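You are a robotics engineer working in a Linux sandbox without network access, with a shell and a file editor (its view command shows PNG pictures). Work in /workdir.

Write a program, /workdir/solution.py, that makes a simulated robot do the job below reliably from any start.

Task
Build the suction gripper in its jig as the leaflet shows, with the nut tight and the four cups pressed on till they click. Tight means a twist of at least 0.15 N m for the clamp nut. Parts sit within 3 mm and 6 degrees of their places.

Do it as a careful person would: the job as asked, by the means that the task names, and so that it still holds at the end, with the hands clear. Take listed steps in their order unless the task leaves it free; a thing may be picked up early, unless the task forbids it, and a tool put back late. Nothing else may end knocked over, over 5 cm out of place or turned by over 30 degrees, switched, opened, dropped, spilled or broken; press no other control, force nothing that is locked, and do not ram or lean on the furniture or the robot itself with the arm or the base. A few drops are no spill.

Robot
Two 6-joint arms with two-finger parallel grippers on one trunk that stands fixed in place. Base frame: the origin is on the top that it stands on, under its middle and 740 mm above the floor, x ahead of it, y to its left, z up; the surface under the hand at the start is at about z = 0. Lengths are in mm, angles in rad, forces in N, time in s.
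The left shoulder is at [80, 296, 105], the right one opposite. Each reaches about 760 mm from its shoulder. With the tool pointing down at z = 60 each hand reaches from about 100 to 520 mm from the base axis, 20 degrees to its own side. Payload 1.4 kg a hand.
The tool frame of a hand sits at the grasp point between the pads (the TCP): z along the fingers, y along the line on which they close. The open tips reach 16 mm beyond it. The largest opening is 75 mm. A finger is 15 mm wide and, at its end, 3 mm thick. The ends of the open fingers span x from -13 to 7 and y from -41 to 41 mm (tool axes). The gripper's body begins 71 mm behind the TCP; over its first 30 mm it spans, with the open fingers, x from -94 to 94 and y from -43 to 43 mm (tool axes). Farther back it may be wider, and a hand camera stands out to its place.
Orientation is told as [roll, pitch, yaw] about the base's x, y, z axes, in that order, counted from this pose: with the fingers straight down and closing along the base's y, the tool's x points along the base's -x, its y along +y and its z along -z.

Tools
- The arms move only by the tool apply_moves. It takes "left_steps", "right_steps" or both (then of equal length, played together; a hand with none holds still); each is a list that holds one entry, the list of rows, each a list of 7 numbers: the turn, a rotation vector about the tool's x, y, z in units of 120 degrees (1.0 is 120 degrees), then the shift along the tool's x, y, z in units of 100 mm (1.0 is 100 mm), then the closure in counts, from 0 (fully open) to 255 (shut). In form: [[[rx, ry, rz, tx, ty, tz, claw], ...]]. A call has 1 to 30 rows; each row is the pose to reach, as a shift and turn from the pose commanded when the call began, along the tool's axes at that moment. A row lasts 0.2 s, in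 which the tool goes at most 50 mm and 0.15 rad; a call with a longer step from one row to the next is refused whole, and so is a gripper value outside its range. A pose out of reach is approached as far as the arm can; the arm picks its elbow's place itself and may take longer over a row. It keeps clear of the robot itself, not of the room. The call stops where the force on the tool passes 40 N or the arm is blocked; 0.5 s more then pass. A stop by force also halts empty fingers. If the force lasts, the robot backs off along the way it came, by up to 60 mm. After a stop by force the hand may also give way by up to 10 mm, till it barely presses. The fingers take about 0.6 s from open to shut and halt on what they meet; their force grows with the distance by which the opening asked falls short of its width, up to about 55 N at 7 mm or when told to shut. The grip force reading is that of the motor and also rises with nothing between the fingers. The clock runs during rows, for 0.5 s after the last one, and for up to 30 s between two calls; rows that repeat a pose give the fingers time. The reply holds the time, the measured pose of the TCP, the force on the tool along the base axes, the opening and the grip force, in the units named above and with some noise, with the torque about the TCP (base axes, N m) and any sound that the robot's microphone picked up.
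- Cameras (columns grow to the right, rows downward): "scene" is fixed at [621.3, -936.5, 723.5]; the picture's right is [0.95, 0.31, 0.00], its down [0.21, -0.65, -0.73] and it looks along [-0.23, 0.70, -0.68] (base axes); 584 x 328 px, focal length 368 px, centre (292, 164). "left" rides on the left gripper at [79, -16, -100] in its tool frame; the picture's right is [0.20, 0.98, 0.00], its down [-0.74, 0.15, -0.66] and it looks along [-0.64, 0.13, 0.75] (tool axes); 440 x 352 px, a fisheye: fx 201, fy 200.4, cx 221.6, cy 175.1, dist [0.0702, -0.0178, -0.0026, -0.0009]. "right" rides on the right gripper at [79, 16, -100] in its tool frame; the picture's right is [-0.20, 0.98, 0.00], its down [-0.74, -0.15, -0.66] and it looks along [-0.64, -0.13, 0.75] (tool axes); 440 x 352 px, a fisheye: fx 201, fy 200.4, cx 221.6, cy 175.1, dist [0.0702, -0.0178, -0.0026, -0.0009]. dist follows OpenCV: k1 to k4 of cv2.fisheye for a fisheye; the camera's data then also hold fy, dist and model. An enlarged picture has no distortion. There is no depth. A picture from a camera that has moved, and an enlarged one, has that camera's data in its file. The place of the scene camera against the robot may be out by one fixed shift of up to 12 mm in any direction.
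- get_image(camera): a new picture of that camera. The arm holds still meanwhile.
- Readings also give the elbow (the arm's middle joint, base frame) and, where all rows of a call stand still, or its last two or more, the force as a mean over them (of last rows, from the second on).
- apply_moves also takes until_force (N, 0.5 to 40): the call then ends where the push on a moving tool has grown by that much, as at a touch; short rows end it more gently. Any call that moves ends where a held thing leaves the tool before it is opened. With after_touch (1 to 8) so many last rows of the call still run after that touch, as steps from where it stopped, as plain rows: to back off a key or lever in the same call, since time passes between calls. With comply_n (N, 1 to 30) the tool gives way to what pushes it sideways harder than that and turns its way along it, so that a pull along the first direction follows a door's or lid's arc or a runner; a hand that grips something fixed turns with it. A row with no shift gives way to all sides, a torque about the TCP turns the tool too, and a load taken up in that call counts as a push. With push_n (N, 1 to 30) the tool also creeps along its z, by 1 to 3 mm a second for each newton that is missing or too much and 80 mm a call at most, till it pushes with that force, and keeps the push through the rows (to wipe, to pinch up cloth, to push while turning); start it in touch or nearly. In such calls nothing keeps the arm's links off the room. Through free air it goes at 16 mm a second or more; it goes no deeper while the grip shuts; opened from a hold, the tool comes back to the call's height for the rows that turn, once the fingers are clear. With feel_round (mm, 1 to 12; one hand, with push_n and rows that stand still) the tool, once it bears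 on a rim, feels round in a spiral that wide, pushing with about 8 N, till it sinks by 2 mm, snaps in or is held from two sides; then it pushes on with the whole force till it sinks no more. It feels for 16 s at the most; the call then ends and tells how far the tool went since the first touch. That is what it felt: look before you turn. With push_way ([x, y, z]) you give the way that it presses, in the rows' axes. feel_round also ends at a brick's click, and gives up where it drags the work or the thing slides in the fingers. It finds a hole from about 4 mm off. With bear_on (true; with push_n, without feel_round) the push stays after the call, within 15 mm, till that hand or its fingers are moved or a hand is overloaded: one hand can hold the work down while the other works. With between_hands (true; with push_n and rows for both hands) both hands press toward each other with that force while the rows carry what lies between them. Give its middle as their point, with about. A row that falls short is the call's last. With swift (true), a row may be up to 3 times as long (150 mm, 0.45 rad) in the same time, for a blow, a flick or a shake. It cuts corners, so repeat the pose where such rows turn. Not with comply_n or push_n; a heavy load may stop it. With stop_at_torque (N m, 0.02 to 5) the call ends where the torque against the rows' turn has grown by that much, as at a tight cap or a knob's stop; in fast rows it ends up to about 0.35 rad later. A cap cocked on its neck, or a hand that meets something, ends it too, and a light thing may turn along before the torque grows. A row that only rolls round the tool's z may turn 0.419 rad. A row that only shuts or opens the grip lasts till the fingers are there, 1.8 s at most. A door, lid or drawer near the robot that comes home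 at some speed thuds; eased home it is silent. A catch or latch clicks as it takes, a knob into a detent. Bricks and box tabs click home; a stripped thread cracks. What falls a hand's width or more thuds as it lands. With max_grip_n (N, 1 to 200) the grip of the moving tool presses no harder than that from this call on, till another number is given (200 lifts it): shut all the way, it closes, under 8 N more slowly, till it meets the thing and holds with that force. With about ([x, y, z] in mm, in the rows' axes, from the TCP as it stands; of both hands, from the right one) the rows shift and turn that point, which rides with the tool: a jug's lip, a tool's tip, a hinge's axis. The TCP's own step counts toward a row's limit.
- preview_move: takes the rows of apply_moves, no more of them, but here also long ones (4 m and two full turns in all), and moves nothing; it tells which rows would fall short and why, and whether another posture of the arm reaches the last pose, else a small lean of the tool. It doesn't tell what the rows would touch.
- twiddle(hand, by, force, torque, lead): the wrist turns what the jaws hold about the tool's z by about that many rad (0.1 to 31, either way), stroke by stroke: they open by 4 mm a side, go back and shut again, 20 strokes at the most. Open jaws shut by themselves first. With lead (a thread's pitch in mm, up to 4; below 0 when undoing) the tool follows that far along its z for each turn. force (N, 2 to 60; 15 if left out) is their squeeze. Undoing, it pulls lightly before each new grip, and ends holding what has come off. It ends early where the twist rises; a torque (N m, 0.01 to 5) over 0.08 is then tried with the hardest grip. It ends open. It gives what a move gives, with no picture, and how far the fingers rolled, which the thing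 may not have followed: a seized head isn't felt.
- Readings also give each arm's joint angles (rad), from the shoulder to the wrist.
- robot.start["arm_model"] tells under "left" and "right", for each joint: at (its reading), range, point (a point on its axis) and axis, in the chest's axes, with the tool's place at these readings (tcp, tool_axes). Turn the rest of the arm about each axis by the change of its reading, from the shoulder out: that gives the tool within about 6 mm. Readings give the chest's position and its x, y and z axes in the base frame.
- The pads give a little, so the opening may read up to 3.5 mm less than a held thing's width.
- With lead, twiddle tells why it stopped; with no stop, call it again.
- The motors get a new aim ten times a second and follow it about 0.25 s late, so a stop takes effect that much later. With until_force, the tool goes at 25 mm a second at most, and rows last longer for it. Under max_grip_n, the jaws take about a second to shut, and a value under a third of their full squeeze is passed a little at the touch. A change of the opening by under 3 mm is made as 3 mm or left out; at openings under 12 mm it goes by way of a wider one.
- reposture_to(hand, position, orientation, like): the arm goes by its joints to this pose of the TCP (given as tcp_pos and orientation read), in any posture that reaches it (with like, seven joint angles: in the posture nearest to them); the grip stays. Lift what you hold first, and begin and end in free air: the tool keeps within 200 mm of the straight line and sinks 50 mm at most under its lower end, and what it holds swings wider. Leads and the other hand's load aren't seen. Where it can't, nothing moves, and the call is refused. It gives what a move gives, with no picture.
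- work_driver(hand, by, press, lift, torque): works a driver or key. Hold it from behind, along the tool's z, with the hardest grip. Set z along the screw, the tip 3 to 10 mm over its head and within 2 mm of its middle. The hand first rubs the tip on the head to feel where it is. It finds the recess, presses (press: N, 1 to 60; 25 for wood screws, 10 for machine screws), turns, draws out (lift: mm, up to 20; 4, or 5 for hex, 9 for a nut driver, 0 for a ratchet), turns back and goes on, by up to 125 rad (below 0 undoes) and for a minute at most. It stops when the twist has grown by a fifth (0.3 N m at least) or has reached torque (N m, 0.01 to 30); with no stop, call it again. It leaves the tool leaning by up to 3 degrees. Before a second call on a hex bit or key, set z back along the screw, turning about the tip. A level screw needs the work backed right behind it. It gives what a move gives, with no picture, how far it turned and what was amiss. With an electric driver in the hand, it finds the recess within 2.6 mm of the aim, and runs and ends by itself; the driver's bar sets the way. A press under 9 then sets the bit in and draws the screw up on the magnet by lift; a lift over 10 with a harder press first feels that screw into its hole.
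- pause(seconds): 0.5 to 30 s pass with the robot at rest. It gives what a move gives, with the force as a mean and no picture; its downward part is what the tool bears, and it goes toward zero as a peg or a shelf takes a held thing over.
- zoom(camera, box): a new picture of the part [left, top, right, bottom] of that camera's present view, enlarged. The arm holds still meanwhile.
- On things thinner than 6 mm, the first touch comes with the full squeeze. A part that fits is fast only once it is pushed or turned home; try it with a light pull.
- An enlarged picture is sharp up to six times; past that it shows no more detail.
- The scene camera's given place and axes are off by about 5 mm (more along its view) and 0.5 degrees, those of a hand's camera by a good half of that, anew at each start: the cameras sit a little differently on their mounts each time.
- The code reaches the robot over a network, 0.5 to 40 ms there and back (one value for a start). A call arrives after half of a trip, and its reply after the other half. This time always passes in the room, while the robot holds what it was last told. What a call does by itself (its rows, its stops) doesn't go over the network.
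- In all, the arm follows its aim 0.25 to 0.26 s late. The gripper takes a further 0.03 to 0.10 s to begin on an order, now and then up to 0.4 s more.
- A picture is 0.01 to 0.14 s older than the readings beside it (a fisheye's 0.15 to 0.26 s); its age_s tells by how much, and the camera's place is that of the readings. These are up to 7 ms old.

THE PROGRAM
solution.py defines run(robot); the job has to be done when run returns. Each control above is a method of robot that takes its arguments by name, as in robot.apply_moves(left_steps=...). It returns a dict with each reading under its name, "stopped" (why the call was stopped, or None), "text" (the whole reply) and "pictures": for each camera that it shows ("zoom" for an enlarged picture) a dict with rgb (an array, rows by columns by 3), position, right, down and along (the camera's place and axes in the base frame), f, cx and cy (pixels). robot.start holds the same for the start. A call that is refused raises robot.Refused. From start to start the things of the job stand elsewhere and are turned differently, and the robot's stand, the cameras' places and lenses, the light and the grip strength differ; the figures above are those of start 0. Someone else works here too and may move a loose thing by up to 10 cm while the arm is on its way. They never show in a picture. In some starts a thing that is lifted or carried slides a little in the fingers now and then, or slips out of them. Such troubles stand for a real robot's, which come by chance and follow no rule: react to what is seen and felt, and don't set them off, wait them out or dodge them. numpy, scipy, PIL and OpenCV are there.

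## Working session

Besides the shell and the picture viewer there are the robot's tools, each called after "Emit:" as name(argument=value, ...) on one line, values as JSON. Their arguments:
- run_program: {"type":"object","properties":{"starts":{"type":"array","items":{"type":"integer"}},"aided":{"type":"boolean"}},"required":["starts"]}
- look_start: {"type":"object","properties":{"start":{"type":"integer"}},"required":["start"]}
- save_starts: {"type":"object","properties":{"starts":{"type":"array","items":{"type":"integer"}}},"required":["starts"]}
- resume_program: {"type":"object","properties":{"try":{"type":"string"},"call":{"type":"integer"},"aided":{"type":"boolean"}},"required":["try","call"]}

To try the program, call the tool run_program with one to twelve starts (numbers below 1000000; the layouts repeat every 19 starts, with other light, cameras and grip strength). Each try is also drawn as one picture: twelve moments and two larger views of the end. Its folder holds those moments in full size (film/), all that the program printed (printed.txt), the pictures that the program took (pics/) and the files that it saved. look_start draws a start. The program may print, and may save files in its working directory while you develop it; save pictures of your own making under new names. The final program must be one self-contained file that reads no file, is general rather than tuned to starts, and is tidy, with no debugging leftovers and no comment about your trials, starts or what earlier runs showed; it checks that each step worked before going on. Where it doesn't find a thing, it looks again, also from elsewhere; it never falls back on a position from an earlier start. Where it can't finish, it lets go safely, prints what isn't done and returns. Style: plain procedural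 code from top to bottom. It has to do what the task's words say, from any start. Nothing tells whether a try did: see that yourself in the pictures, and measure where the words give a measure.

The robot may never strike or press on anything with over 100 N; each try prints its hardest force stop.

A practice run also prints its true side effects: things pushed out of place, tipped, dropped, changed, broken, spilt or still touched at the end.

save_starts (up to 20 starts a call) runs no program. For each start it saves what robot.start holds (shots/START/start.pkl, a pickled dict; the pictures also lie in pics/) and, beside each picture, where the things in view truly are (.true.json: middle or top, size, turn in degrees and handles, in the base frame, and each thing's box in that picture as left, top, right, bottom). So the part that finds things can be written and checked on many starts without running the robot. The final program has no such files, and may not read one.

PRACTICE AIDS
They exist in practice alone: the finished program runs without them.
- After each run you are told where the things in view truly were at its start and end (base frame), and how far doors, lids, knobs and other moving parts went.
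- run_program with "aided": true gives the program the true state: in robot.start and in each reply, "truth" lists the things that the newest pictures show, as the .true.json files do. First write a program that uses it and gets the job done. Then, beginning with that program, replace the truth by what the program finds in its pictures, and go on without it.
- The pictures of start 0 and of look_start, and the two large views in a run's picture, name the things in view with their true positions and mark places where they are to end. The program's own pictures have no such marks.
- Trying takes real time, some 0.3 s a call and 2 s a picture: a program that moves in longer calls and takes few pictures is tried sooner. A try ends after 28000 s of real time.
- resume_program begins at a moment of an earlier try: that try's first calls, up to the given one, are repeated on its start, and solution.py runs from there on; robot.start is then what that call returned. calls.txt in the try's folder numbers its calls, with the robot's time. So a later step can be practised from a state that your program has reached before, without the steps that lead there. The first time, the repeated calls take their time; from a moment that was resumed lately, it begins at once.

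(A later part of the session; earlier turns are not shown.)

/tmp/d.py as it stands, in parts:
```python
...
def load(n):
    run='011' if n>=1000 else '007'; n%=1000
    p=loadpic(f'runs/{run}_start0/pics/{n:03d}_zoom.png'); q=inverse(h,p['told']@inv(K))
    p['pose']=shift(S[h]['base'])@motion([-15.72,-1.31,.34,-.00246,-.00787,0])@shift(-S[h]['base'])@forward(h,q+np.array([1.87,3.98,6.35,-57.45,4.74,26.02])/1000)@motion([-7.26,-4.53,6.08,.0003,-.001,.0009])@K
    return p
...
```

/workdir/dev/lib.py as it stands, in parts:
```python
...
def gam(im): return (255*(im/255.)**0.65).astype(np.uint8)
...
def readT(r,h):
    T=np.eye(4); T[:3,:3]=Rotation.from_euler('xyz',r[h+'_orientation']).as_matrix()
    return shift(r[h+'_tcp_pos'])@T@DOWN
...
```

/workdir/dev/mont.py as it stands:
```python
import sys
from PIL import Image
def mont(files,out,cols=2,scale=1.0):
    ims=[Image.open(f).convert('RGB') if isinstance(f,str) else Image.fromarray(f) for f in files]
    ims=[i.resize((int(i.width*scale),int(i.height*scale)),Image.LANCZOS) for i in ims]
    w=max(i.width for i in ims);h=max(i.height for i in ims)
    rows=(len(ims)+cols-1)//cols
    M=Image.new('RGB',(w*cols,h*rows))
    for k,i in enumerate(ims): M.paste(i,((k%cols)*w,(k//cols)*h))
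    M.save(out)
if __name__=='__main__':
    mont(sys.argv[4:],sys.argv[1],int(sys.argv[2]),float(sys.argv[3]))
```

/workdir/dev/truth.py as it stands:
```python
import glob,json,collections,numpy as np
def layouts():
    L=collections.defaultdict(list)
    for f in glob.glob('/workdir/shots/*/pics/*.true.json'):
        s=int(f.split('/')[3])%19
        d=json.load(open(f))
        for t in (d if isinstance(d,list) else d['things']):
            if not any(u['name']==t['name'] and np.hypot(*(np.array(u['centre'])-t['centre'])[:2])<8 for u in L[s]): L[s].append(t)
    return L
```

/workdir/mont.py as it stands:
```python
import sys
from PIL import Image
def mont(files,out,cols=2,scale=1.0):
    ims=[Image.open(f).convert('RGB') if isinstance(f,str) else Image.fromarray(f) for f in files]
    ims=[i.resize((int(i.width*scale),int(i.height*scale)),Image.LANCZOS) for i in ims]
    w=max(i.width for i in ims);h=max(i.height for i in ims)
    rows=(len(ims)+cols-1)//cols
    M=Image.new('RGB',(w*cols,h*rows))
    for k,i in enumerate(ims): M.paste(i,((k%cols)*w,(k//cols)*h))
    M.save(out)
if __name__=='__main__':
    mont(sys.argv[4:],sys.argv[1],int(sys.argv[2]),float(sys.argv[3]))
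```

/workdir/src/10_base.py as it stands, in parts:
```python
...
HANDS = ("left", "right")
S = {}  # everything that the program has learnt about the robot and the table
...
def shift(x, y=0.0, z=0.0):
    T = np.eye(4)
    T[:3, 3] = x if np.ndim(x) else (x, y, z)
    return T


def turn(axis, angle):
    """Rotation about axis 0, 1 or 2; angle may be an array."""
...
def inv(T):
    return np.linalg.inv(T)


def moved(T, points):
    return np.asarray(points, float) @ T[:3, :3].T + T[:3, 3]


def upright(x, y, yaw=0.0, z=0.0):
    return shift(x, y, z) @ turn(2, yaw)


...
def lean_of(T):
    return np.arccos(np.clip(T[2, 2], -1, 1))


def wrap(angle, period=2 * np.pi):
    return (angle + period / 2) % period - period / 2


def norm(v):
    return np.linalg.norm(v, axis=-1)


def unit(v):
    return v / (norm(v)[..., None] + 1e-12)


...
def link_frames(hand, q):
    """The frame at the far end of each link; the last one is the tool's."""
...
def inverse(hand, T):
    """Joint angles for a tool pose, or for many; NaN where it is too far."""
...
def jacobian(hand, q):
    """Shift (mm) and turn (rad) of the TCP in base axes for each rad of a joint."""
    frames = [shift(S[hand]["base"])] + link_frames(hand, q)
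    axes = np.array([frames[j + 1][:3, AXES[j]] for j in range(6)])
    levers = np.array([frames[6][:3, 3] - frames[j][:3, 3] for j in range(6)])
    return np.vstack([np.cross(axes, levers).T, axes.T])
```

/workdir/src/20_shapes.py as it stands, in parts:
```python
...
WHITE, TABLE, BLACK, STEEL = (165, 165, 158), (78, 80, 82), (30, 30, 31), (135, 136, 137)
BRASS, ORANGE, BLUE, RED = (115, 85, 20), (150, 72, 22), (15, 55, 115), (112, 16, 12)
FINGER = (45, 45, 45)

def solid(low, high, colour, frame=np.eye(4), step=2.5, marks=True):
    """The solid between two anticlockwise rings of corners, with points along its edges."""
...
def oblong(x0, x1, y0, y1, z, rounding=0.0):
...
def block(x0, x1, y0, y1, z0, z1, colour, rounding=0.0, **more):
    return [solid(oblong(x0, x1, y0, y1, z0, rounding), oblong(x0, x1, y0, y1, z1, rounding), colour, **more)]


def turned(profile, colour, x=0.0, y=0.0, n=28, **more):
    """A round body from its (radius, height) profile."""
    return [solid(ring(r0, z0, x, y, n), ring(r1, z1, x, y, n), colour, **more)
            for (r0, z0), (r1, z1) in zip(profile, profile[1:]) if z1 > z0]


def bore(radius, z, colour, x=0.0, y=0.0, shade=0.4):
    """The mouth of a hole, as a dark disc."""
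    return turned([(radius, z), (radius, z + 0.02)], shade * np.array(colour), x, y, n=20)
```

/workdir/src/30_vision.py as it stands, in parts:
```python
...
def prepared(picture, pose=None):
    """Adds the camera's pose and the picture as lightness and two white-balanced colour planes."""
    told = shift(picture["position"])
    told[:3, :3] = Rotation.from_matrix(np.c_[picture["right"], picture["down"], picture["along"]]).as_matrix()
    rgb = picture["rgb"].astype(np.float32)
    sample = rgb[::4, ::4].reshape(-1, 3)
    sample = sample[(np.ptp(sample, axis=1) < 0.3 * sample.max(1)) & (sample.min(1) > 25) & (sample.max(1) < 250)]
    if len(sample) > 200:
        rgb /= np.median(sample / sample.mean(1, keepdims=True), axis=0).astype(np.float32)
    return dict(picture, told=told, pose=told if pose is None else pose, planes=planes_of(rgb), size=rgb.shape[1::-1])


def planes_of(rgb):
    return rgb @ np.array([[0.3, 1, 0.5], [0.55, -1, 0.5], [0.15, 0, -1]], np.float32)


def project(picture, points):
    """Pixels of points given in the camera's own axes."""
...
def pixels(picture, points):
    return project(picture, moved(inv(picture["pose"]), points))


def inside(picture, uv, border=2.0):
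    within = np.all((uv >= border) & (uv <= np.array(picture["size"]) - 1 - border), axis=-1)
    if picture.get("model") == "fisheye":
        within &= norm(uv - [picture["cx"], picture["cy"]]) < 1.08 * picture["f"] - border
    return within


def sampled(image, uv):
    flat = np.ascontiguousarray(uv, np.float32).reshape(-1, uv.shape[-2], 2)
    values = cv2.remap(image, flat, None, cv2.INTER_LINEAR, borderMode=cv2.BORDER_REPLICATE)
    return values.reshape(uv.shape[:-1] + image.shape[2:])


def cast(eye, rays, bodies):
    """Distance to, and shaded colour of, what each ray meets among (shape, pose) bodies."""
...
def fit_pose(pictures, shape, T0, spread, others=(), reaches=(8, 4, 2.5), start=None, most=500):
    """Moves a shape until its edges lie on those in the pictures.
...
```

View /tmp/a.png

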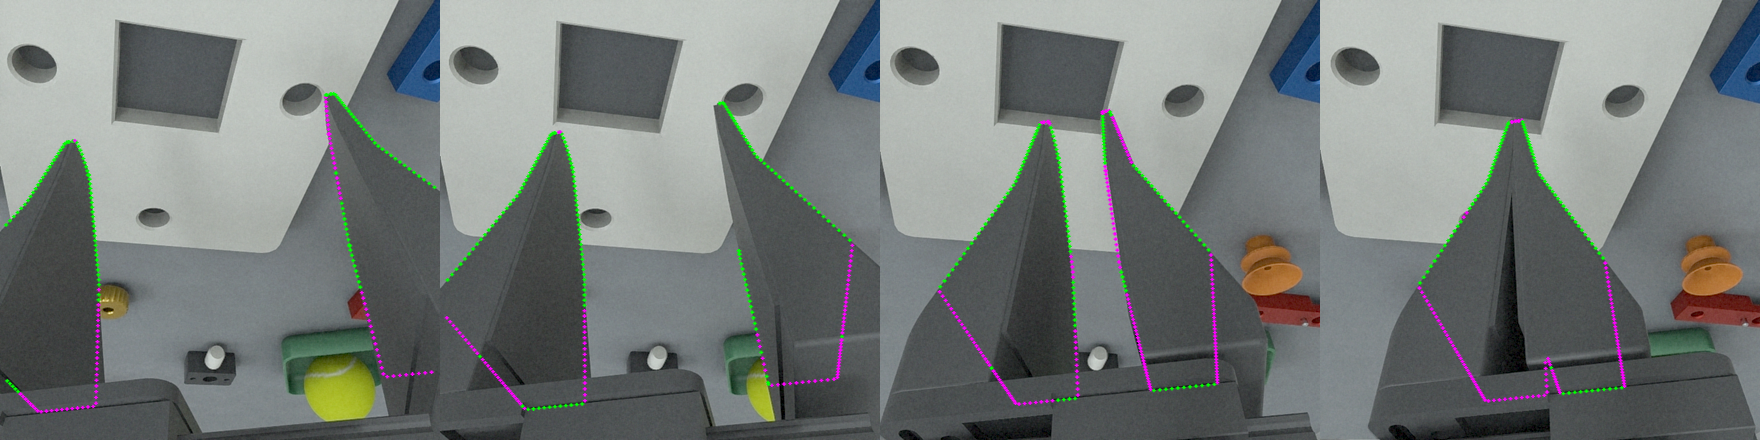

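```bash
cd /workdir; cat > src/25_kinds.py <<'E'


def across(profile, colour, z, n=20):
    """A round body that lies along x at height z."""
    return turned(profile, colour, n=n, frame=shift(0, 0, z) @ turn(1, np.pi / 2))


def hull(x0, x1, y0, y1, z0, z1, rounding=0.0, frame=np.eye(4)):
    """A box with rounded upright edges, for keeping clear of: its pose, half sizes and rounding."""
    low, high = np.array([x0, y0, z0], float), np.array([x1, y1, z1], float)
    return frame @ shift((low + high) / 2), (high - low) / 2, rounding


def drum(radius, z0, z1, frame=np.eye(4)):
    return hull(-radius, radius, -radius, radius, z0, z1, radius, frame)


def fingers(gap):
    """Both fingers in the tool's axes, from their back edge, front edge, recess and thickness at each depth."""
    shape = []
    for side in (1, -1):
        cuts = [oblong(back, front, *sorted((side * (gap / 2 + recess), side * (gap / 2 + thick))), z)
                for z, back, front, recess, thick in FINGER_CUTS]
        shape += [solid(low, high, FINGER, step=1.5, marks=k < 3) for k, (high, low) in enumerate(zip(cuts, cuts[1:]))]
    return shape + block(-94, 10, -70, 70, -101, -64, FINGER, marks=False)


FINGER_CUTS = ((16, 1, 5.5, 0, 1.5), (13.5, -7, 7, 0, 2), (-12, -28, 7, 0, 6.5), (-42, -45, 7, 1.8, 19), (-64, -58, 7, 2, 30))
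SEATS = ((95, 0), (-95, 0), (0, 60), (0, -60))
FLOOR = 11  # height of the bottom of the jig's holes
SHEET = shift(0, -96, 0) @ turn(0, 1.082)  # the leaflet's face on its stand
MAST = turn(1, -0.3)

# tint: the map in which a kind stands out; middle: a point well inside it; size: its radius seen from above;
# folds: how often it fits onto itself in one turn (0 for a round thing).
KINDS = {
    "jig": dict(
        tint="light", middle=(0, 0, 23), size=140, folds=2, hulls=[hull(-120, 120, -82, 82, 0, 23, 10)],
        shape=block(-120, 120, -82, 82, FLOOR, 23, WHITE, 10, step=6) + block(-120, 120, -82, 82, 0, FLOOR, BLACK, 10, marks=False)
        + block(-26, 26, -26, 26, 23, 23.02, TABLE) + [s for x, y in SEATS for s in bore(10, 23, WHITE, x, y)]),
    "leaflet": dict(
        tint="busy", middle=(0, -26, 131), size=220, folds=1, hulls=[hull(-210, 210, 0, 300, -120, 0, frame=SHEET)],
        shape=block(-210, 210, 0, 297, -1, 0, WHITE, frame=SHEET, step=8)),
    "tray": dict(
        tint="green", middle=(0, 0, 20), size=65, folds=0, hulls=[drum(72, 0, 32), drum(36, 0, 72)],
        shape=turned([(55, 0), (55, 28)], GREEN)),
    "mast": dict(
        tint="light", middle=(0, 0, 30), size=50, folds=0, hulls=[drum(50, 0, 40), drum(38, 0, 900, MAST)],
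        shape=turned([(48, 0), (48, 36)], STEEL) + turned([(36, 36), (30, 110), (28, 900)], FINGER, frame=MAST, marks=False)),
    "hub": dict(
        tint="light", middle=(0, 0, 22), size=35, folds=4, hulls=[hull(-25, 25, -25, 25, 0, 22), drum(7, 0, 69)],
        shape=block(-25, 25, -25, 25, 0, 22, STEEL) + turned([(7, 22), (7, 58.5), (4, 58.5), (4, 68), (3, 69)], STEEL)),
    "stem": dict(
        tint="brass", middle=(0, 0, 16), size=9, folds=0, hulls=[drum(9, 0, 22), drum(5, 0, 71)],
        shape=turned([(9, 0), (9, 22), (5, 22), (5, 62.5), (4, 62.5), (4, 69.8), (2.8, 71)], BRASS, step=1.5)),
    "long arm": dict(
        tint="blue", middle=(0, 0, 12), size=110, folds=2, hulls=[hull(-110, 110, -12, 12, 0, 16)],
        shape=block(-110, -12.5, -12, 12, 0, 16, BLUE) + block(12.5, 110, -12, 12, 0, 16, BLUE)
        + block(-12.5, 12.5, -12, 12, 0, 8, BLUE) + bore(7.6, 8, BLUE) + bore(5.6, 16, BLUE, 95) + bore(5.6, 16, BLUE, -95)),
    "short arm": dict(
        tint="red", middle=(0, 0, 12), size=76, folds=2, hulls=[hull(-12, 12, -75, 75, 0, 16), hull(-3, 3, -20, 20, 0, 22)],
        shape=block(-12, 12, -75, -12.5, 0, 16, RED) + block(-12, 12, 12.5, 75, 0, 16, RED)
        + block(-12, 12, -12.5, 12.5, 8, 16, RED) + bore(7.6, 16, RED) + bore(5.6, 16, RED, 0, 60) + bore(5.6, 16, RED, 0, -60)
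        + [s for y in (17, -17) for s in turned([(2.5, 16), (2.5, 22)], STEEL, 0, y, n=10, marks=False)]),
    "ejector": dict(
        tint="dark", middle=(0, 0, 14), size=30, folds=1, hulls=[hull(-15, 15, -24, 24, 0, 22), hull(-29, 38, -8, 8, 3, 19)],
        shape=block(-15, 15, -24, 24, 0, 22, BLACK, 3) + across([(7.75, 15), (7.75, 37), (6.75, 38)], WHITE, 11)
        + across([(5.3, -26), (5.3, -15)], BRASS, 11) + across([(5.5, -29), (5.5, -26)], BLUE, 11)
        + bore(7.3, 22, BLACK) + bore(2.8, 22, BLACK, 0, 17) + bore(2.8, 22, BLACK, 0, -17)),
    "nut": dict(
        tint="brass", middle=(0, 0, 12), size=15, folds=0, hulls=[drum(15, 0, 18)],
        shape=turned([(8.3, 0), (8.3, 5), (14.9, 5), (14.9, 17), (14, 18)], BRASS, step=1.5) + bore(4.4, 18, BRASS)),
    "spring": dict(
        tint="busy", middle=(0, 0, 12), size=8, folds=0, hulls=[drum(8, 0, 24)],
        shape=turned([(7.8, 0.5), (7.8, 23.3)], STEEL, step=1.5) + bore(6, 23.3, STEEL, shade=0.6)),
    "cup": dict(
        tint="orange", middle=(0, 0, 22), size=20, folds=0, hulls=[drum(20, 10, 31), drum(10, 0, 31)],
        shape=turned([(10, 0), (10, 10), (17, 14.6), (17, 15.2), (11.3, 20), (20, 30), (20, 30.8)], ORANGE, step=1.5)),
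}
E
sed -i 's/^FINGER = (45, 45, 45)/FINGER, GREEN = (45, 45, 45), (20, 75, 40)/' src/20_shapes.py
cat > dev/scenes.py <<'E'
exec(open('/workdir/dev/truth.py').read())
LAY=layouts()
NAME={'square hub':'hub','cup stem':'stem','long arm':'long arm','short arm':'short arm','vacuum ejector':'ejector','clamp nut':'nut','coil spring':'spring','suction cup':'cup','assembly jig':'jig','leaflet':'leaflet','tennis ball':'tray'}
def truthT(t): return upright(*t['centre'][:2],np.radians(t['yaw']))@shift(-4.5 if 'ejector' in t['name'] else 0,0,0)
def scene(s):
    d=pickle.load(open(f'/workdir/runs/012_start{s}/scene.pkl','rb'))
    big=d['big']['rgb'].astype(np.float32); full=d['full']['rgb'].astype(np.float32); H,W=full.shape[:2]
    for j in range(4):
        for i in range(4):
            t=big[j*H:(j+1)*H,i*W:(i+1)*W]; t*=full[j*H//4:(j+1)*H//4,i*W//4:(i+1)*W//4].mean((0,1))/t.mean((0,1))
    return prepared(dict(d['big'],rgb=np.clip(big,0,255).astype(np.uint8))),d['q']
E
python3 - <<'E'
exec(open('dev/lib.py').read()); exec(open('dev/scenes.py').read())
def wire(im,p,shape,T,k):
    for part in shape:
        uv=pixels(p,moved(T,part['corners']))*k
        cv2.polylines(im,[cv2.convexHull(np.clip(uv,-1e4,1e4).astype(np.int32))],True,(255,0,255),1)
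ims=[]
for s in (1,2,3,8):
    p,q=scene(s); im=gam(cv2.resize(p['rgb'],None,fx=.37,fy=.37,interpolation=cv2.INTER_AREA))
    if s in (1,2):
      for t in LAY[s]:
        if NAME[t['name']] in ('leaflet','tray','jig'): wire(im,p,KINDS[NAME[t['name']]]['shape'],truthT(t),.37)
    wire(im,p,KINDS['mast']['shape'],upright(-15,0),.37)
    ims.append(im)
mont(ims,'/tmp/a.png',2,1)
E
```

```text
(no output)
```

View /tmp/a.png

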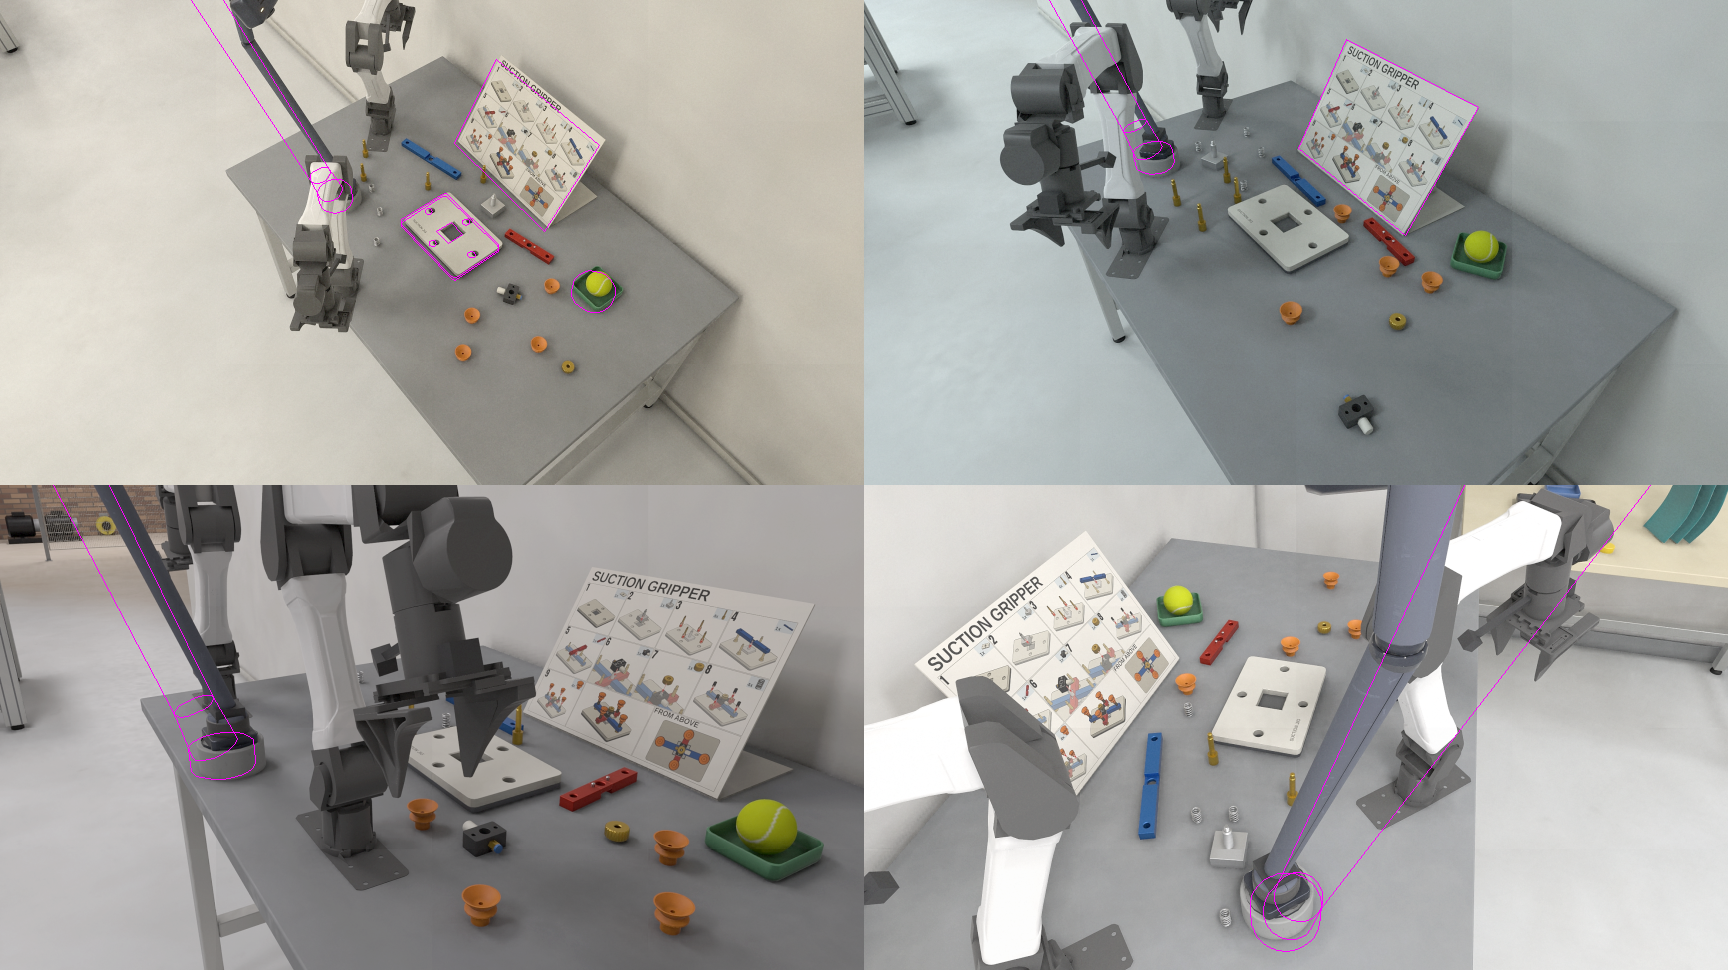

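```bash
cd /workdir; python3 - <<'E'
import re
s=open('src/25_kinds.py').read()
s=s.replace("MAST = turn(1, -0.3)","MAST = shift(0, 0, 85) @ turn(1, -0.3)")
s=s.replace('''hulls=[drum(50, 0, 40), drum(38, 0, 900, MAST)],
        shape=turned([(48, 0), (48, 36)], STEEL) + turned([(36, 36), (30, 110), (28, 900)], FINGER, frame=MAST, marks=False)),''','''
        hulls=[drum(60, 0, 42), drum(45, 0, 110), drum(30, 0, 900, MAST)], shape=turned([(55, 0), (55, 38)], STEEL)),''')
s=s.replace("size=50, folds=0, \n","size=55, folds=0,\n")
s=s.replace('''def fingers(gap):''','''def filled(hulls, margin=0.0):
    """Hulls as a shape that can hide other things."""
    return [s for T, (x, y, z), rounding in hulls
            for s in block(-x - margin, x + margin, -y - margin, y + margin, -z - margin, z + margin, FINGER,
                           0.9 * rounding, frame=T, marks=False)]


def fingers(gap):''')
open('src/25_kinds.py','w').write(s)
s=open('src/30_vision.py').read()
s=s.replace('''    return dict(picture, told=told, pose=told if pose is None else pose, planes=planes_of(rgb), size=rgb.shape[1::-1])''','''    return dict(picture, told=told, pose=told if pose is None else pose, balanced=rgb, planes=planes_of(rgb),
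                size=rgb.shape[1::-1], tints={})''')
s=s.replace('''    within = np.all((uv >= border) & (uv <= np.array(picture["size"]) - 1 - border), axis=-1)
    if picture.get("model") == "fisheye":
        within &= norm(uv - [picture["cx"], picture["cy"]]) < 1.08 * picture["f"] - border
    return within''','''    return np.all((uv >= border) & (uv <= np.array(picture["size"]) - 1 - border), axis=-1)''')
open('src/30_vision.py','w').write(s)
E
cat > src/35_find.py <<'E'


# ----------------------------------------------------------- finding things

HUES = {"red": (-14, 11, 0.5), "orange": (13, 33, 0.5), "brass": (35, 58, 0.42), "green": (115, 170, 0.3), "blue": (195, 230, 0.5)}
ENOUGH = {"light": 0.25, "dark": 0.35, "busy": 0.25}  # how much a thing has to stand out; 0.5 for a colour


def tint_of(rgb, tint):
    """How much each pixel has of a colour, of lightness or of darkness."""
    hue, saturation, value = cv2.split(cv2.cvtColor(rgb.astype(np.float32), cv2.COLOR_RGB2HSV))
    if tint in HUES:
        low, high, least = HUES[tint]
        off = np.abs(wrap(hue - (low + high) / 2, 360)) - (high - low) / 2
        return np.clip(0.5 - off / 4, 0, 1) * np.clip((saturation - least) * 8 + 0.5, 0, 1) * (value > 12)
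    return np.log(value + 4) * (-1 if tint == "dark" else 1)


def tint_map(picture, tint, px_per_mm):
    """A picture's map of one tint; "busy" is fine detail, such as print or a spring's wire."""
    blur = 2 ** np.clip(np.round(np.log2(0.6 * px_per_mm) * 2) / 2, -0.5, 2) if tint == "busy" else 0.7
    if (tint, blur) not in picture["tints"]:
        if tint == "busy":
            light = np.log(picture["planes"][..., 0] + 4)
            detail = np.abs(cv2.GaussianBlur(light, (0, 0), blur) - cv2.GaussianBlur(light, (0, 0), 2.5 * blur))
            values = np.clip(cv2.GaussianBlur(detail, (0, 0), 1.5 * blur) / 0.05, 0, 1)
        else:
            values = tint_of(cv2.GaussianBlur(picture["balanced"], (0, 0), blur), tint)
        picture["tints"][tint, blur] = values.astype(np.float32)
    return picture["tints"][tint, blur]


def open_view(picture, bodies):
    """1 where none of the bodies covers the picture."""
    mask = np.ones(picture["size"][::-1], np.uint8)
    for shape, T in bodies:
        for part in shape:
            corners = moved(inv(picture["pose"]) @ T, part["corners"])
            ahead, behind = corners[corners[:, 2] > 10], corners[corners[:, 2] <= 10]
            a, b = np.repeat(ahead, len(behind), 0), np.tile(behind, (len(ahead), 1))
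            corners = np.vstack([ahead, a + (b - a) * (10 - a[:, 2:]) / (b[:, 2:] - a[:, 2:])])
            if len(corners):
                cv2.fillConvexPoly(mask, cv2.convexHull(np.clip(project(picture, corners), -3e4, 3e4).astype(np.int32)), 0)
    return cv2.copyMakeBorder(mask[1:-1, 1:-1], 1, 1, 1, 1, cv2.BORDER_CONSTANT).astype(np.float32)


def rays_through(picture, uv):
    local = np.concatenate([(uv + 0.5 - [picture["cx"], picture["cy"]]) / picture["f"], np.ones_like(uv[..., :1])], -1)
    return unit(local @ picture["pose"][:3, :3].T)


def at_height(picture, uv, z):
    eye, ray = picture["pose"][:3, 3], rays_through(picture, uv)
    return eye + ray * (z - eye[2]) / ray[..., 2:]


def scale_at(picture, point):
    return picture["f"] / max(moved(inv(picture["pose"]), point)[2], 20)


def blobs(picture, mask, kind, centre, reach, height):
    """Spots at a height over the table where a blob of the kind's tint and size shows, the clearest first."""
    size, tint = KINDS[kind]["size"], KINDS[kind]["tint"]
    step = np.clip(size / 5, 2.5, 6)
    line = np.arange(-reach - 2 * size, reach + 2 * size, step)
    grid = np.stack([*np.meshgrid(centre[0] + line, centre[1] + line), np.full((len(line),) * 2, height)], -1)
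    uv = pixels(picture, grid)
    seen = sampled(mask, uv)
    values = sampled(tint_map(picture, tint, scale_at(picture, [*centre[:2], 0])), uv) * seen
    (inner, cover), (outer, wide) = [[cv2.GaussianBlur(m, (0, 0), k * size / step) for m in (values, seen)] for k in (0.45, 1.4)]
    merit = np.where((cover > 0.3) & (norm(grid[..., :2] - centre[:2]) < reach), inner / (cover + 1e-6) - outer / (wide + 1e-6), 0)
    peaks = (merit == ndimage.maximum_filter(merit, int(1.5 * size / step) | 1)) & (merit > 0.03)
    return grid[peaks][np.argsort(-merit[peaks])]


def slide(picture, mask, kind, T, reach):
    """Slides a thing's silhouette over its map; returns how well it stands out at best, and the pose there."""
    shape, tint = KINDS[kind]["shape"], KINDS[kind]["tint"]
    middle = moved(T, KINDS[kind]["middle"])
    scale = scale_at(picture, middle)
    corners = pixels(picture, moved(T, np.vstack([part["corners"] for part in shape])))
    low, high = corners.min(0), corners.max(0)
    cell = (high - low).max() / 36
    rim, spare = 4, int(np.clip(reach * scale / cell, 2, 40))
    uv = np.stack(np.meshgrid(*[np.arange(a - (rim + spare) * cell, b + (rim + spare) * cell, cell) for a, b in zip(low, high)]), -1)
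    rays = rays_through(picture, uv[spare:-spare, spare:-spare])
    depth, colour = cast(picture["pose"][:3, 3], rays.reshape(-1, 3), [(shape, T)])
    body = (depth < 1e8).reshape(rays.shape[:2]).astype(np.uint8)
    around = cv2.dilate(body, np.ones((2 * rim - 1,) * 2, np.uint8)) - body
    if tint != "busy":
        shown = tint_of(colour.reshape(rays.shape), tint)
        body = body * (shown > shown[0, 0] + 0.3)
    seen = sampled(mask, uv)
    values = sampled(tint_map(picture, tint, scale), uv) * seen
    (inner, cover), (outer, wide) = [[cv2.matchTemplate(m, np.float32(w / max(w.sum(), 1)), cv2.TM_CCORR) for m in (values, seen)]
                                     for w in (body, around)]
    merit = np.where((cover > 0.45) & (wide > 0.3), (inner / (cover + 1e-6) - outer / (wide + 1e-6)) * np.minimum(cover + 0.3, 1), -1)
    row, column = np.unravel_index(merit.argmax(), merit.shape)
    there = at_height(picture, pixels(picture, middle) + (np.array([column, row]) - spare) * cell, middle[2])
    return merit.max(), shift(there - middle) @ T


def find(picture, kind, centre, reach, hiding, rests=(np.eye(4),), most=1, sureness=2.0):
    """The things of a kind within reach of a spot, as (merit, pose), the surest first.

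    hiding are the bodies that may cover them; sureness is how well the table's height is known (mm).
    """
    about, mask, found = KINDS[kind], open_view(picture, hiding), []
    height = np.mean([moved(rest, about["middle"])[2] for rest in rests])
    for spot in blobs(picture, mask, kind, np.asarray(centre, float), reach, height)[:3 * most + 3]:
        trials = []
        for rest in rests:
            folds = about["folds"] if lean_of(rest) < 0.1 else 1
            for yaw in np.arange(0, 2 * np.pi / folds - 0.01, np.pi / 12) if folds else [0]:
                T = turn(2, yaw) @ rest
                T = shift(*(spot - moved(T, about["middle"]))[:2]) @ T
                trials.append(slide(picture, mask, kind, T, 0.4 * about["size"] + 5))
        trials.sort(key=lambda trial: -trial[0])
        fits = []
        for standing, T in trials[:2]:
            if standing > ENOUGH.get(about["tint"], 0.5) and standing > 0.85 * trials[0][0]:
                T, share = settle_on_table([picture], kind, T, hiding, 0.08 * about["size"] + 2, sureness)
                fits.append((share, standing, T))
        if fits:
            share, standing, T = max(fits, key=lambda fit: fit[0])
            if all(norm(T[:2, 3] - other[:2, 3]) > about["size"] for _, _, other in found):
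                found.append((share, standing, T))
    return sorted(found, key=lambda f: -f[0] - f[1])


def settle_on_table(pictures, kind, T, hiding, reach, sureness):
    """Fits a thing that rests on a level surface and lies within reach (mm) of T."""
    level = shift(T[:3, 3])
    shape = placed(KINDS[kind]["shape"], inv(level) @ T)
    px = max(3.0, reach * scale_at(pictures[-1], T[:3, 3]))
    spread = [2 * reach, 2 * reach, sureness, 0.002, 0.002, 0.3 if KINDS[kind]["folds"] or lean_of(T) > 0.1 else 1e-4]
    fitted, share, _ = fit_pose(pictures, shape, level, spread, hiding, np.geomspace(px, 2.5, 2 + int(np.log2(px / 2.5))))
    return fitted @ inv(level) @ T, share


def placed(shape, T):
    """A shape moved into other axes."""
    R = T[:3, :3].T
    return [dict(part, normals=part["normals"] @ R, offsets=part["offsets"] + part["normals"] @ R @ T[:3, 3],
                 corners=moved(T, part["corners"]), middle=moved(T, part["middle"]),
                 edges=np.c_[moved(T, part["edges"][:, :3]), (part["edges"][:, 3:].reshape(-1, 3) @ R).reshape(-1, 9)])
            for part in shape]
E
cat > src/40_arm.py <<'E'


# ------------------------------------------------------- the arms' own room

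def arm_hulls(hand, q):
    F = link_frames(hand, q)
    foot = shift(*S[hand]["base"][:2])
    return [drum(48, 0, 150, foot), hull(-40, 40, -105, 105, 0, 4, frame=foot), drum(42, -264, 45, F[1]),
            hull(-40, 105, -42, 42, -285, -165, frame=F[2]), drum(38, -245, 40, F[2]), drum(50, -74, 45, F[3]),
            drum(40, -200, -100, F[5] @ shift(-44)), hull(-94, 10, -70, 70, -101, -42, frame=F[5]),
            hull(-45, 7, -55, 55, -42, 16, frame=F[5]), hull(0, 95, -30, 30, -135, -85, frame=F[5])]
E
cat > /tmp/g.py <<'E'
exec(open('dev/lib.py').read()); exec(open('dev/scenes.py').read())
def wire(im,p,shape,T,k,c=(255,0,255)):
    for part in shape:
        uv=pixels(p,moved(T,part['corners']))*k
        cv2.polylines(im,[cv2.convexHull(np.clip(uv,-1e4,1e4).astype(np.int32))],True,c,1)
COUNT={'hub':1,'stem':4,'long arm':1,'short arm':1,'ejector':1,'nut':1,'spring':4,'cup':4}
ims=[]
for s in map(int,sys.argv[1:]):
    p,q=scene(s); t0=time.time()
    hiding=[(filled(arm_hulls(h,q[h]),10),np.eye(4)) for h in HANDS]+[(filled(KINDS['mast']['hulls'],10),np.eye(4))]
    im=gam(cv2.resize(p['rgb']*(.6+.4*open_view(p,hiding))[...,None],None,fx=.37,fy=.37,interpolation=cv2.INTER_AREA))
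    print('start',s); off=[]
    for kind in ['leaflet','jig','tray']+list(COUNT):
        f=find(p,kind,(350,-50),650,hiding,most=COUNT.get(kind,1),sureness=12)
        tr=[truthT(t) for t in LAY[s%19] if NAME[t['name']]==kind]
        def err(T): return min([norm(T[:2,3]-u[:2,3]) for u in tr]+[999])
        print('  ',kind,len(tr),' '.join(f'[{a:.2f} {b:.2f} e{err(T):.0f}]' for a,b,T in f))
        for a,b,T in f[:COUNT.get(kind,1)]: wire(im,p,KINDS[kind]['shape'],T,.37)
        if f and kind in('leaflet','jig','tray'): hiding.append((filled(KINDS[kind]['hulls'],4),f[0][2]))
    print(round(time.time()-t0,1)); ims.append(im)
mont(ims,'/tmp/a.png',2,1)
E
python3 /tmp/g.py 0 1 3 8
```

```text
start 0
   leaflet 0 [0.84 0.34 e999]
   jig 0 [0.89 0.79 e999] [0.10 0.32 e999] [0.09 0.27 e999]
   tray 0 
   hub 1 [0.12 0.97 e631] [0.04 0.37 e582] [0.03 0.36 e655] [0.02 0.33 e542] [0.04 0.31 e426]
   stem 4 [0.70 0.87 e18] [0.68 0.79 e8] [0.52 0.74 e26] [0.32 0.74 e23] [0.33 0.72 e28]
   long arm 1 [0.94 0.70 e8]
   short arm 1 [0.91 0.79 e8]
   ejector 1 [0.94 0.86 e7] [0.10 0.69 e276] [0.24 0.55 e329] [0.09 0.57 e340]
   nut 1 [0.95 0.87 e7] [0.21 0.51 e538] [0.17 0.50 e627]
   spring 4 [0.88 0.42 e8] [0.50 0.41 e12] [0.25 0.39 e21] [0.00 0.51 e86] [0.00 0.49 e194] [0.00 0.49 e160] [0.00 0.41 e44] [0.00 0.37 e13] [0.00 0.35 e339]
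   cup 3 [0.99 0.95 e7] [0.96 0.95 e8] [0.97 0.94 e113] [0.92 0.95 e7]
13.7
start 1
   leaflet 1 [0.85 0.34 e27] [0.00 0.32 e808]
   jig 1 [0.97 0.71 e11]
   tray 1 
   hub 1 [0.84 0.55 e11] [0.23 0.92 e371] [0.13 0.30 e441] [0.13 0.29 e356] [0.07 0.32 e296]
   stem 4 [0.95 0.88 e13] [0.92 0.81 e10] [0.90 0.83 e11]
   long arm 1 [0.98 0.81 e16]
   short arm 1 [0.97 0.86 e15]
   ejector 1 [0.76 0.80 e17] [0.17 0.64 e209] [0.18 0.56 e283]
   nut 1 [0.81 0.86 e13] [0.40 0.58 e818] [0.31 0.50 e677]
   spring 3 [0.00 0.41 e183] [0.00 0.38 e75] [0.00 0.34 e265] [0.00 0.33 e100] [0.00 0.29 e325]
   cup 4 [1.00 0.90 e12] [1.00 0.88 e13] [0.98 0.90 e12] [1.00 0.87 e12]
12.1
start 3
   leaflet 0 [0.33 0.48 e999]
   jig 0 [0.20 0.33 e999] [0.24 0.28 e999] [0.11 0.27 e999]
   tray 0 
   hub 0 [0.45 1.08 e999] [0.21 0.83 e999] [0.06 0.76 e999] [0.22 0.49 e999] [0.06 0.58 e999]
   stem 4 
   long arm 1 
   short arm 1 [0.85 0.71 e7]
   ejector 1 [0.76 1.08 e2] [0.13 0.64 e147] [0.26 0.44 e492] [0.17 0.49 e286] [0.06 0.36 e351]
   nut 1 [0.77 0.93 e12]
   spring 4 [0.00 0.61 e506] [0.33 0.26 e460] [0.18 0.37 e355] [0.00 0.40 e298] [0.00 0.33 e527] [0.00 0.30 e444] [0.00 0.26 e534]
   cup 4 [0.93 0.94 e10] [0.93 0.93 e10] [0.94 0.91 e9] [0.91 0.95 e10]
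14.2
start 8
   leaflet 0 [0.70 0.36 e999]
   jig 0 [0.77 0.66 e999]
   tray 0 
   hub 1 [0.76 0.34 e8] [0.12 0.72 e723] [0.14 0.30 e827] [0.09 0.33 e427] [0.10 0.30 e535]
   stem 3 [0.94 0.82 e8] [0.31 0.62 e20]
   long arm 1 [0.92 0.63 e7]
   short arm 1 [0.99 0.71 e10]
   ejector 1 [0.22 0.42 e533] [0.19 0.42 e572]
   nut 1 [0.00 0.89 e6] [0.25 0.50 e445]
   spring 4 [1.00 0.43 e5] [0.96 0.42 e9] [0.85 0.41 e11] [0.25 0.56 e12] [0.23 0.35 e31] [0.10 0.38 e80] [0.11 0.32 e73] [0.00 0.35 e89]
   cup 4 [1.00 0.91 e6] [1.00 0.91 e4] [1.00 0.88 e10]
13.7
```

View /tmp/a.png

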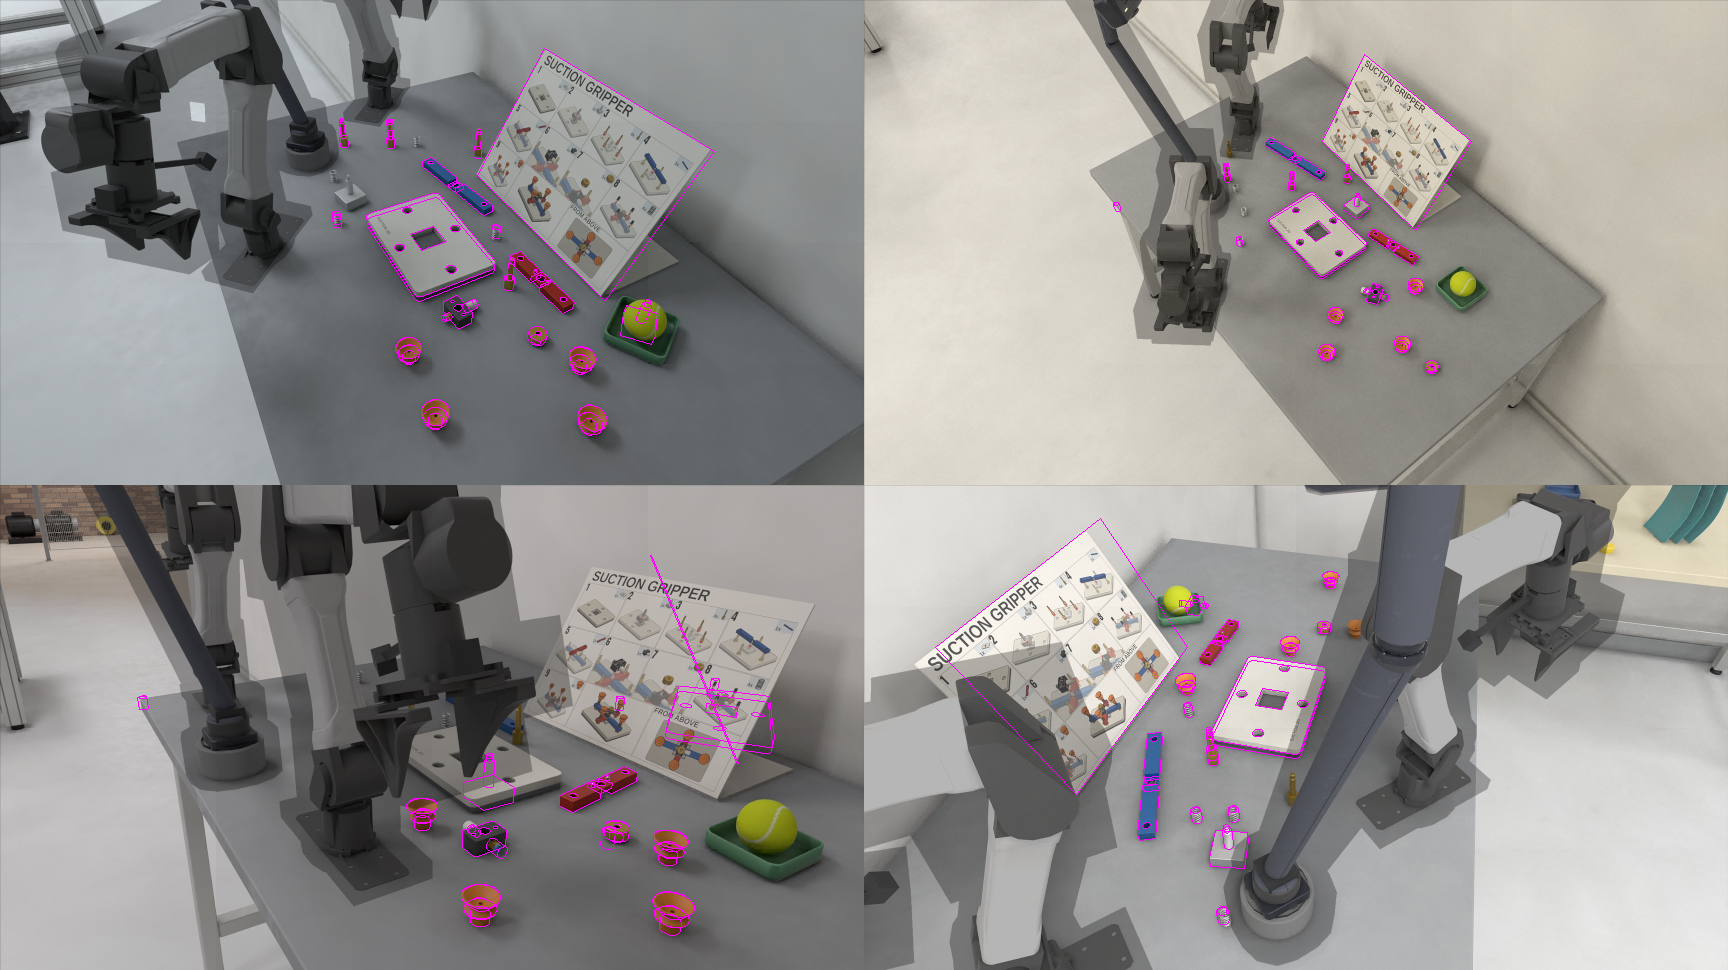

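```bash
cd /workdir; python3 - <<'E'
import json
for s in (0,19,38,1,20,2,21,15,34,16,35):
    c=json.load(open(f'shots/{s}/pics/000_scene.json')); print(s,[round(v) for v in c['position']],c['along'],c['f'])
E
```

```text
0 [621, -936, 724] [-0.2296, 0.6957, -0.6806] 368.0
19 [536, -1300, 861] [-0.1609, 0.787, -0.5956] 450.6
38 [568, -816, 869] [-0.1727, 0.5609, -0.8097] 353.4
1 [413, -1192, 1516] [-0.0701, 0.577, -0.8137] 450.6
20 [-342, 296, 650] [0.6438, -0.4349, -0.6296] 366.4
2 [514, -1064, 743] [-0.1126, 0.7354, -0.6682] 351.7
21 [182, -444, 1148] [0.146, 0.1227, -0.9816] 430.9
15 [-260, 1098, 1109] [0.3822, -0.571, -0.7266] 434.4
34 [-178, 1173, 1074] [0.326, -0.6242, -0.71] 425.6
16 [545, -1067, 692] [-0.1618, 0.7732, -0.6131] 333.9
35 [-242, 202, 775] [0.6569, -0.2866, -0.6973] 421.7
```

```bash
cd /workdir; python3 - <<'E'
exec(open('dev/lib.py').read())
log=pickle.load(open('runs/005_start0/log.pkl','rb')); h='right'
print(type(log[5]['cmd']),np.shape(log[5]['cmd']))
D=[];TAU=[];J7=[];Q=[]
for e in log:
    r=e['r']; q=inverse(h,readT(r,h)); c=np.array(e['cmd']); c=inverse(h,c) if c.ndim==2 else c
    if np.isnan(q).any() or np.isnan(c).any(): continue
    J=jacobian(h,q); w=np.r_[np.array(r[h+'_wrist_force'])/1000,r[h+'_ft_torque']]
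    D.append(c-q); TAU.append(-J.T@w); J7.append(r[h+'_joint angles']); Q.append(q)
D,TAU,J7,Q=map(np.array,(D,TAU,J7,Q))
ok=np.abs(D).max(1)<0.04
for j in range(6):
    a,b=np.polyfit(D[ok,j],TAU[ok,j],1); print(j,'k',round(a,1),'b',round(b,3),'res',(TAU[ok,j]-a*D[ok,j]-b).std().round(3),'lag',(np.percentile(D[ok,j],[5,50,95])*1000))
J6=J7[:,[0,1,3,4,5,6]]
for j in range(6):
    a,b=np.polyfit(J6[:,j],Q[:,j],1); print(j,round(a,3),round(b,4),(Q[:,j]-a*J6[:,j]-b).std().round(5))
for s in (0,1,2,5):
    r=pickle.load(open(f'shots/{s}/start.pkl','rb')); print(np.array(r['left_joint angles'])*1000,inverse('left',readT(r,'left'))*1000)
print(log[40]['r']['text'])
E
```

```text
Traceback (most recent call last):
AttributeError: 'tuple' object has no attribute 'shape'

During handling of the above exception, another exception occurred:

Traceback (most recent call last):
  File "<stdin>", line 3, in <module>
ValueError: setting an array element with a sequence. The requested array has an inhomogeneous shape after 2 dimensions. The detected shape was (2, 3) + inhomogeneous part.
```

```bash
cd /workdir; cat > /tmp/k.py <<'E'
exec(open('dev/lib.py').read())
log=pickle.load(open('runs/005_start0/log.pkl','rb')); h='right'
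D=[];TAU=[];J7=[];Q=[]
for e in log:
    r=e['r']; q=inverse(h,readT(r,h)); a,b=e['cmd']
    if np.ndim(a)==1: a,b=b,a
    c=shift(b); c[:3,:3]=a; c=inverse(h,c)
    if np.isnan(q).any() or np.isnan(c).any(): continue
    J=jacobian(h,q); w=np.r_[np.array(r[h+'_wrist_force'])/1000,r[h+'_ft_torque']]
    D.append(c-q); TAU.append(-J.T@w); J7.append(r[h+'_joint angles']); Q.append(q)
D,TAU,J7,Q=map(np.array,(D,TAU,J7,Q))
ok=np.abs(D).max(1)<0.04; print(ok.sum())
for j in range(6):
    a,b=np.polyfit(D[ok,j],TAU[ok,j],1); print(j,'k',round(a,1),'b',round(b,3),'res',(TAU[ok,j]-a*D[ok,j]-b).std().round(3),'lag',(np.percentile(D[ok,j],[5,50,95])*1000))
J6=J7[:,[0,1,3,4,5,6]]
for j in range(6):
    a,b=np.polyfit(J6[:,j],Q[:,j],1); print(j,round(a,3),round(b,4),(Q[:,j]-a*J6[:,j]-b).std().round(5))
for s in (0,1,2,5):
    r=pickle.load(open(f'shots/{s}/start.pkl','rb')); print(np.array(r['left_joint angles'])*1000,inverse('left',readT(r,'left'))*1000)
print(log[40]['r']['text'])
E
python3 /tmp/k.py
```

```text
116
0 k 34.5 b -0.024 res 0.191 lag [-5.97  2.3   7.97]
1 k -4.5 b 0.025 res 0.567 lag [-19.54  14.77  21.37]
2 k 100.6 b 0.103 res 0.658 lag [-23.05  -1.87  14.46]
3 k -14.0 b -0.273 res 0.868 lag [-22.15   7.24  21.82]
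4 k 2.0 b -0.028 res 0.126 lag [-16.26   9.92  17.61]
5 k 3.8 b 0.013 res 0.079 lag [-14.03   6.24  16.25]
0 1.0 0.0001 0.00081
1 0.999 -0.0 0.00096
2 0.999 0.0014 0.00107
3 1.0 -0.0004 0.00101
4 1.0 -1.5708 0.00091
5 1.0 -0.0001 0.00099
[ 206.  429.    0. 1325. 1386. 1550.  199.] [-206.54  429.11 1324.92 1384.38   20.78 -199.58]
[ 192.   65.    0. 1756. 1319. 1548.  183.] [-191.92   64.   1757.24 1318.13   22.98 -182.97]
[  12.   72.    0. 1740. 1330. 1552.   23.] [ -11.53   71.62 1741.1  1330.45   19.04  -22.53]
[  10.   70.    0. 1766. 1299. 1548.   17.] [ -10.92   69.82 1766.52 1297.84   22.87  -17.92]
t: 63.1
left_tcp_pos: [389.8, 218.4, 119.3]
left_orientation: [-0.023, 0.002, -0.007]
left_wrist_force: [0.6, 0.0, -0.2]
left_mean force: [-0.1, 0.37, 0.13]
left_ft_torque: [-0.04, -0.03, -0.01]
left_finger_gap: 75.0
left_grasp_force: 0.0
left_joint angles: [0.206, 0.429, 0.0, 1.323, 1.386, 1.548, 0.199]
left_elbow: [187.1, 272.9, 345.1]
right_tcp_pos: [372.8, -197.2, 142.4]
right_orientation: [0.01, -0.057, 0.302]
right_wrist_force: [-2.5, -0.7, 0.5]
right_mean force: [-2.01, -1.24, -0.33]
right_ft_torque: [0.05, 0.0, 0.04]
right_finger_gap: 75.0
right_grasp_force: 0.0
right_joint angles: [0.311, 0.344, 0.0, 1.342, 1.396, 1.56, 0.009]
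right_elbow: [164.0, -267.0, 354.0]
right joints allow a turn about the tool's z of: [2.094, -2.094]
chest position: [-0.1, -0.0, 105.0]
chest axes: [[1.0, 0.0, 0.0], [0.0, 1.0, 0.0], [0.0, 0.0, 1.0]]
```

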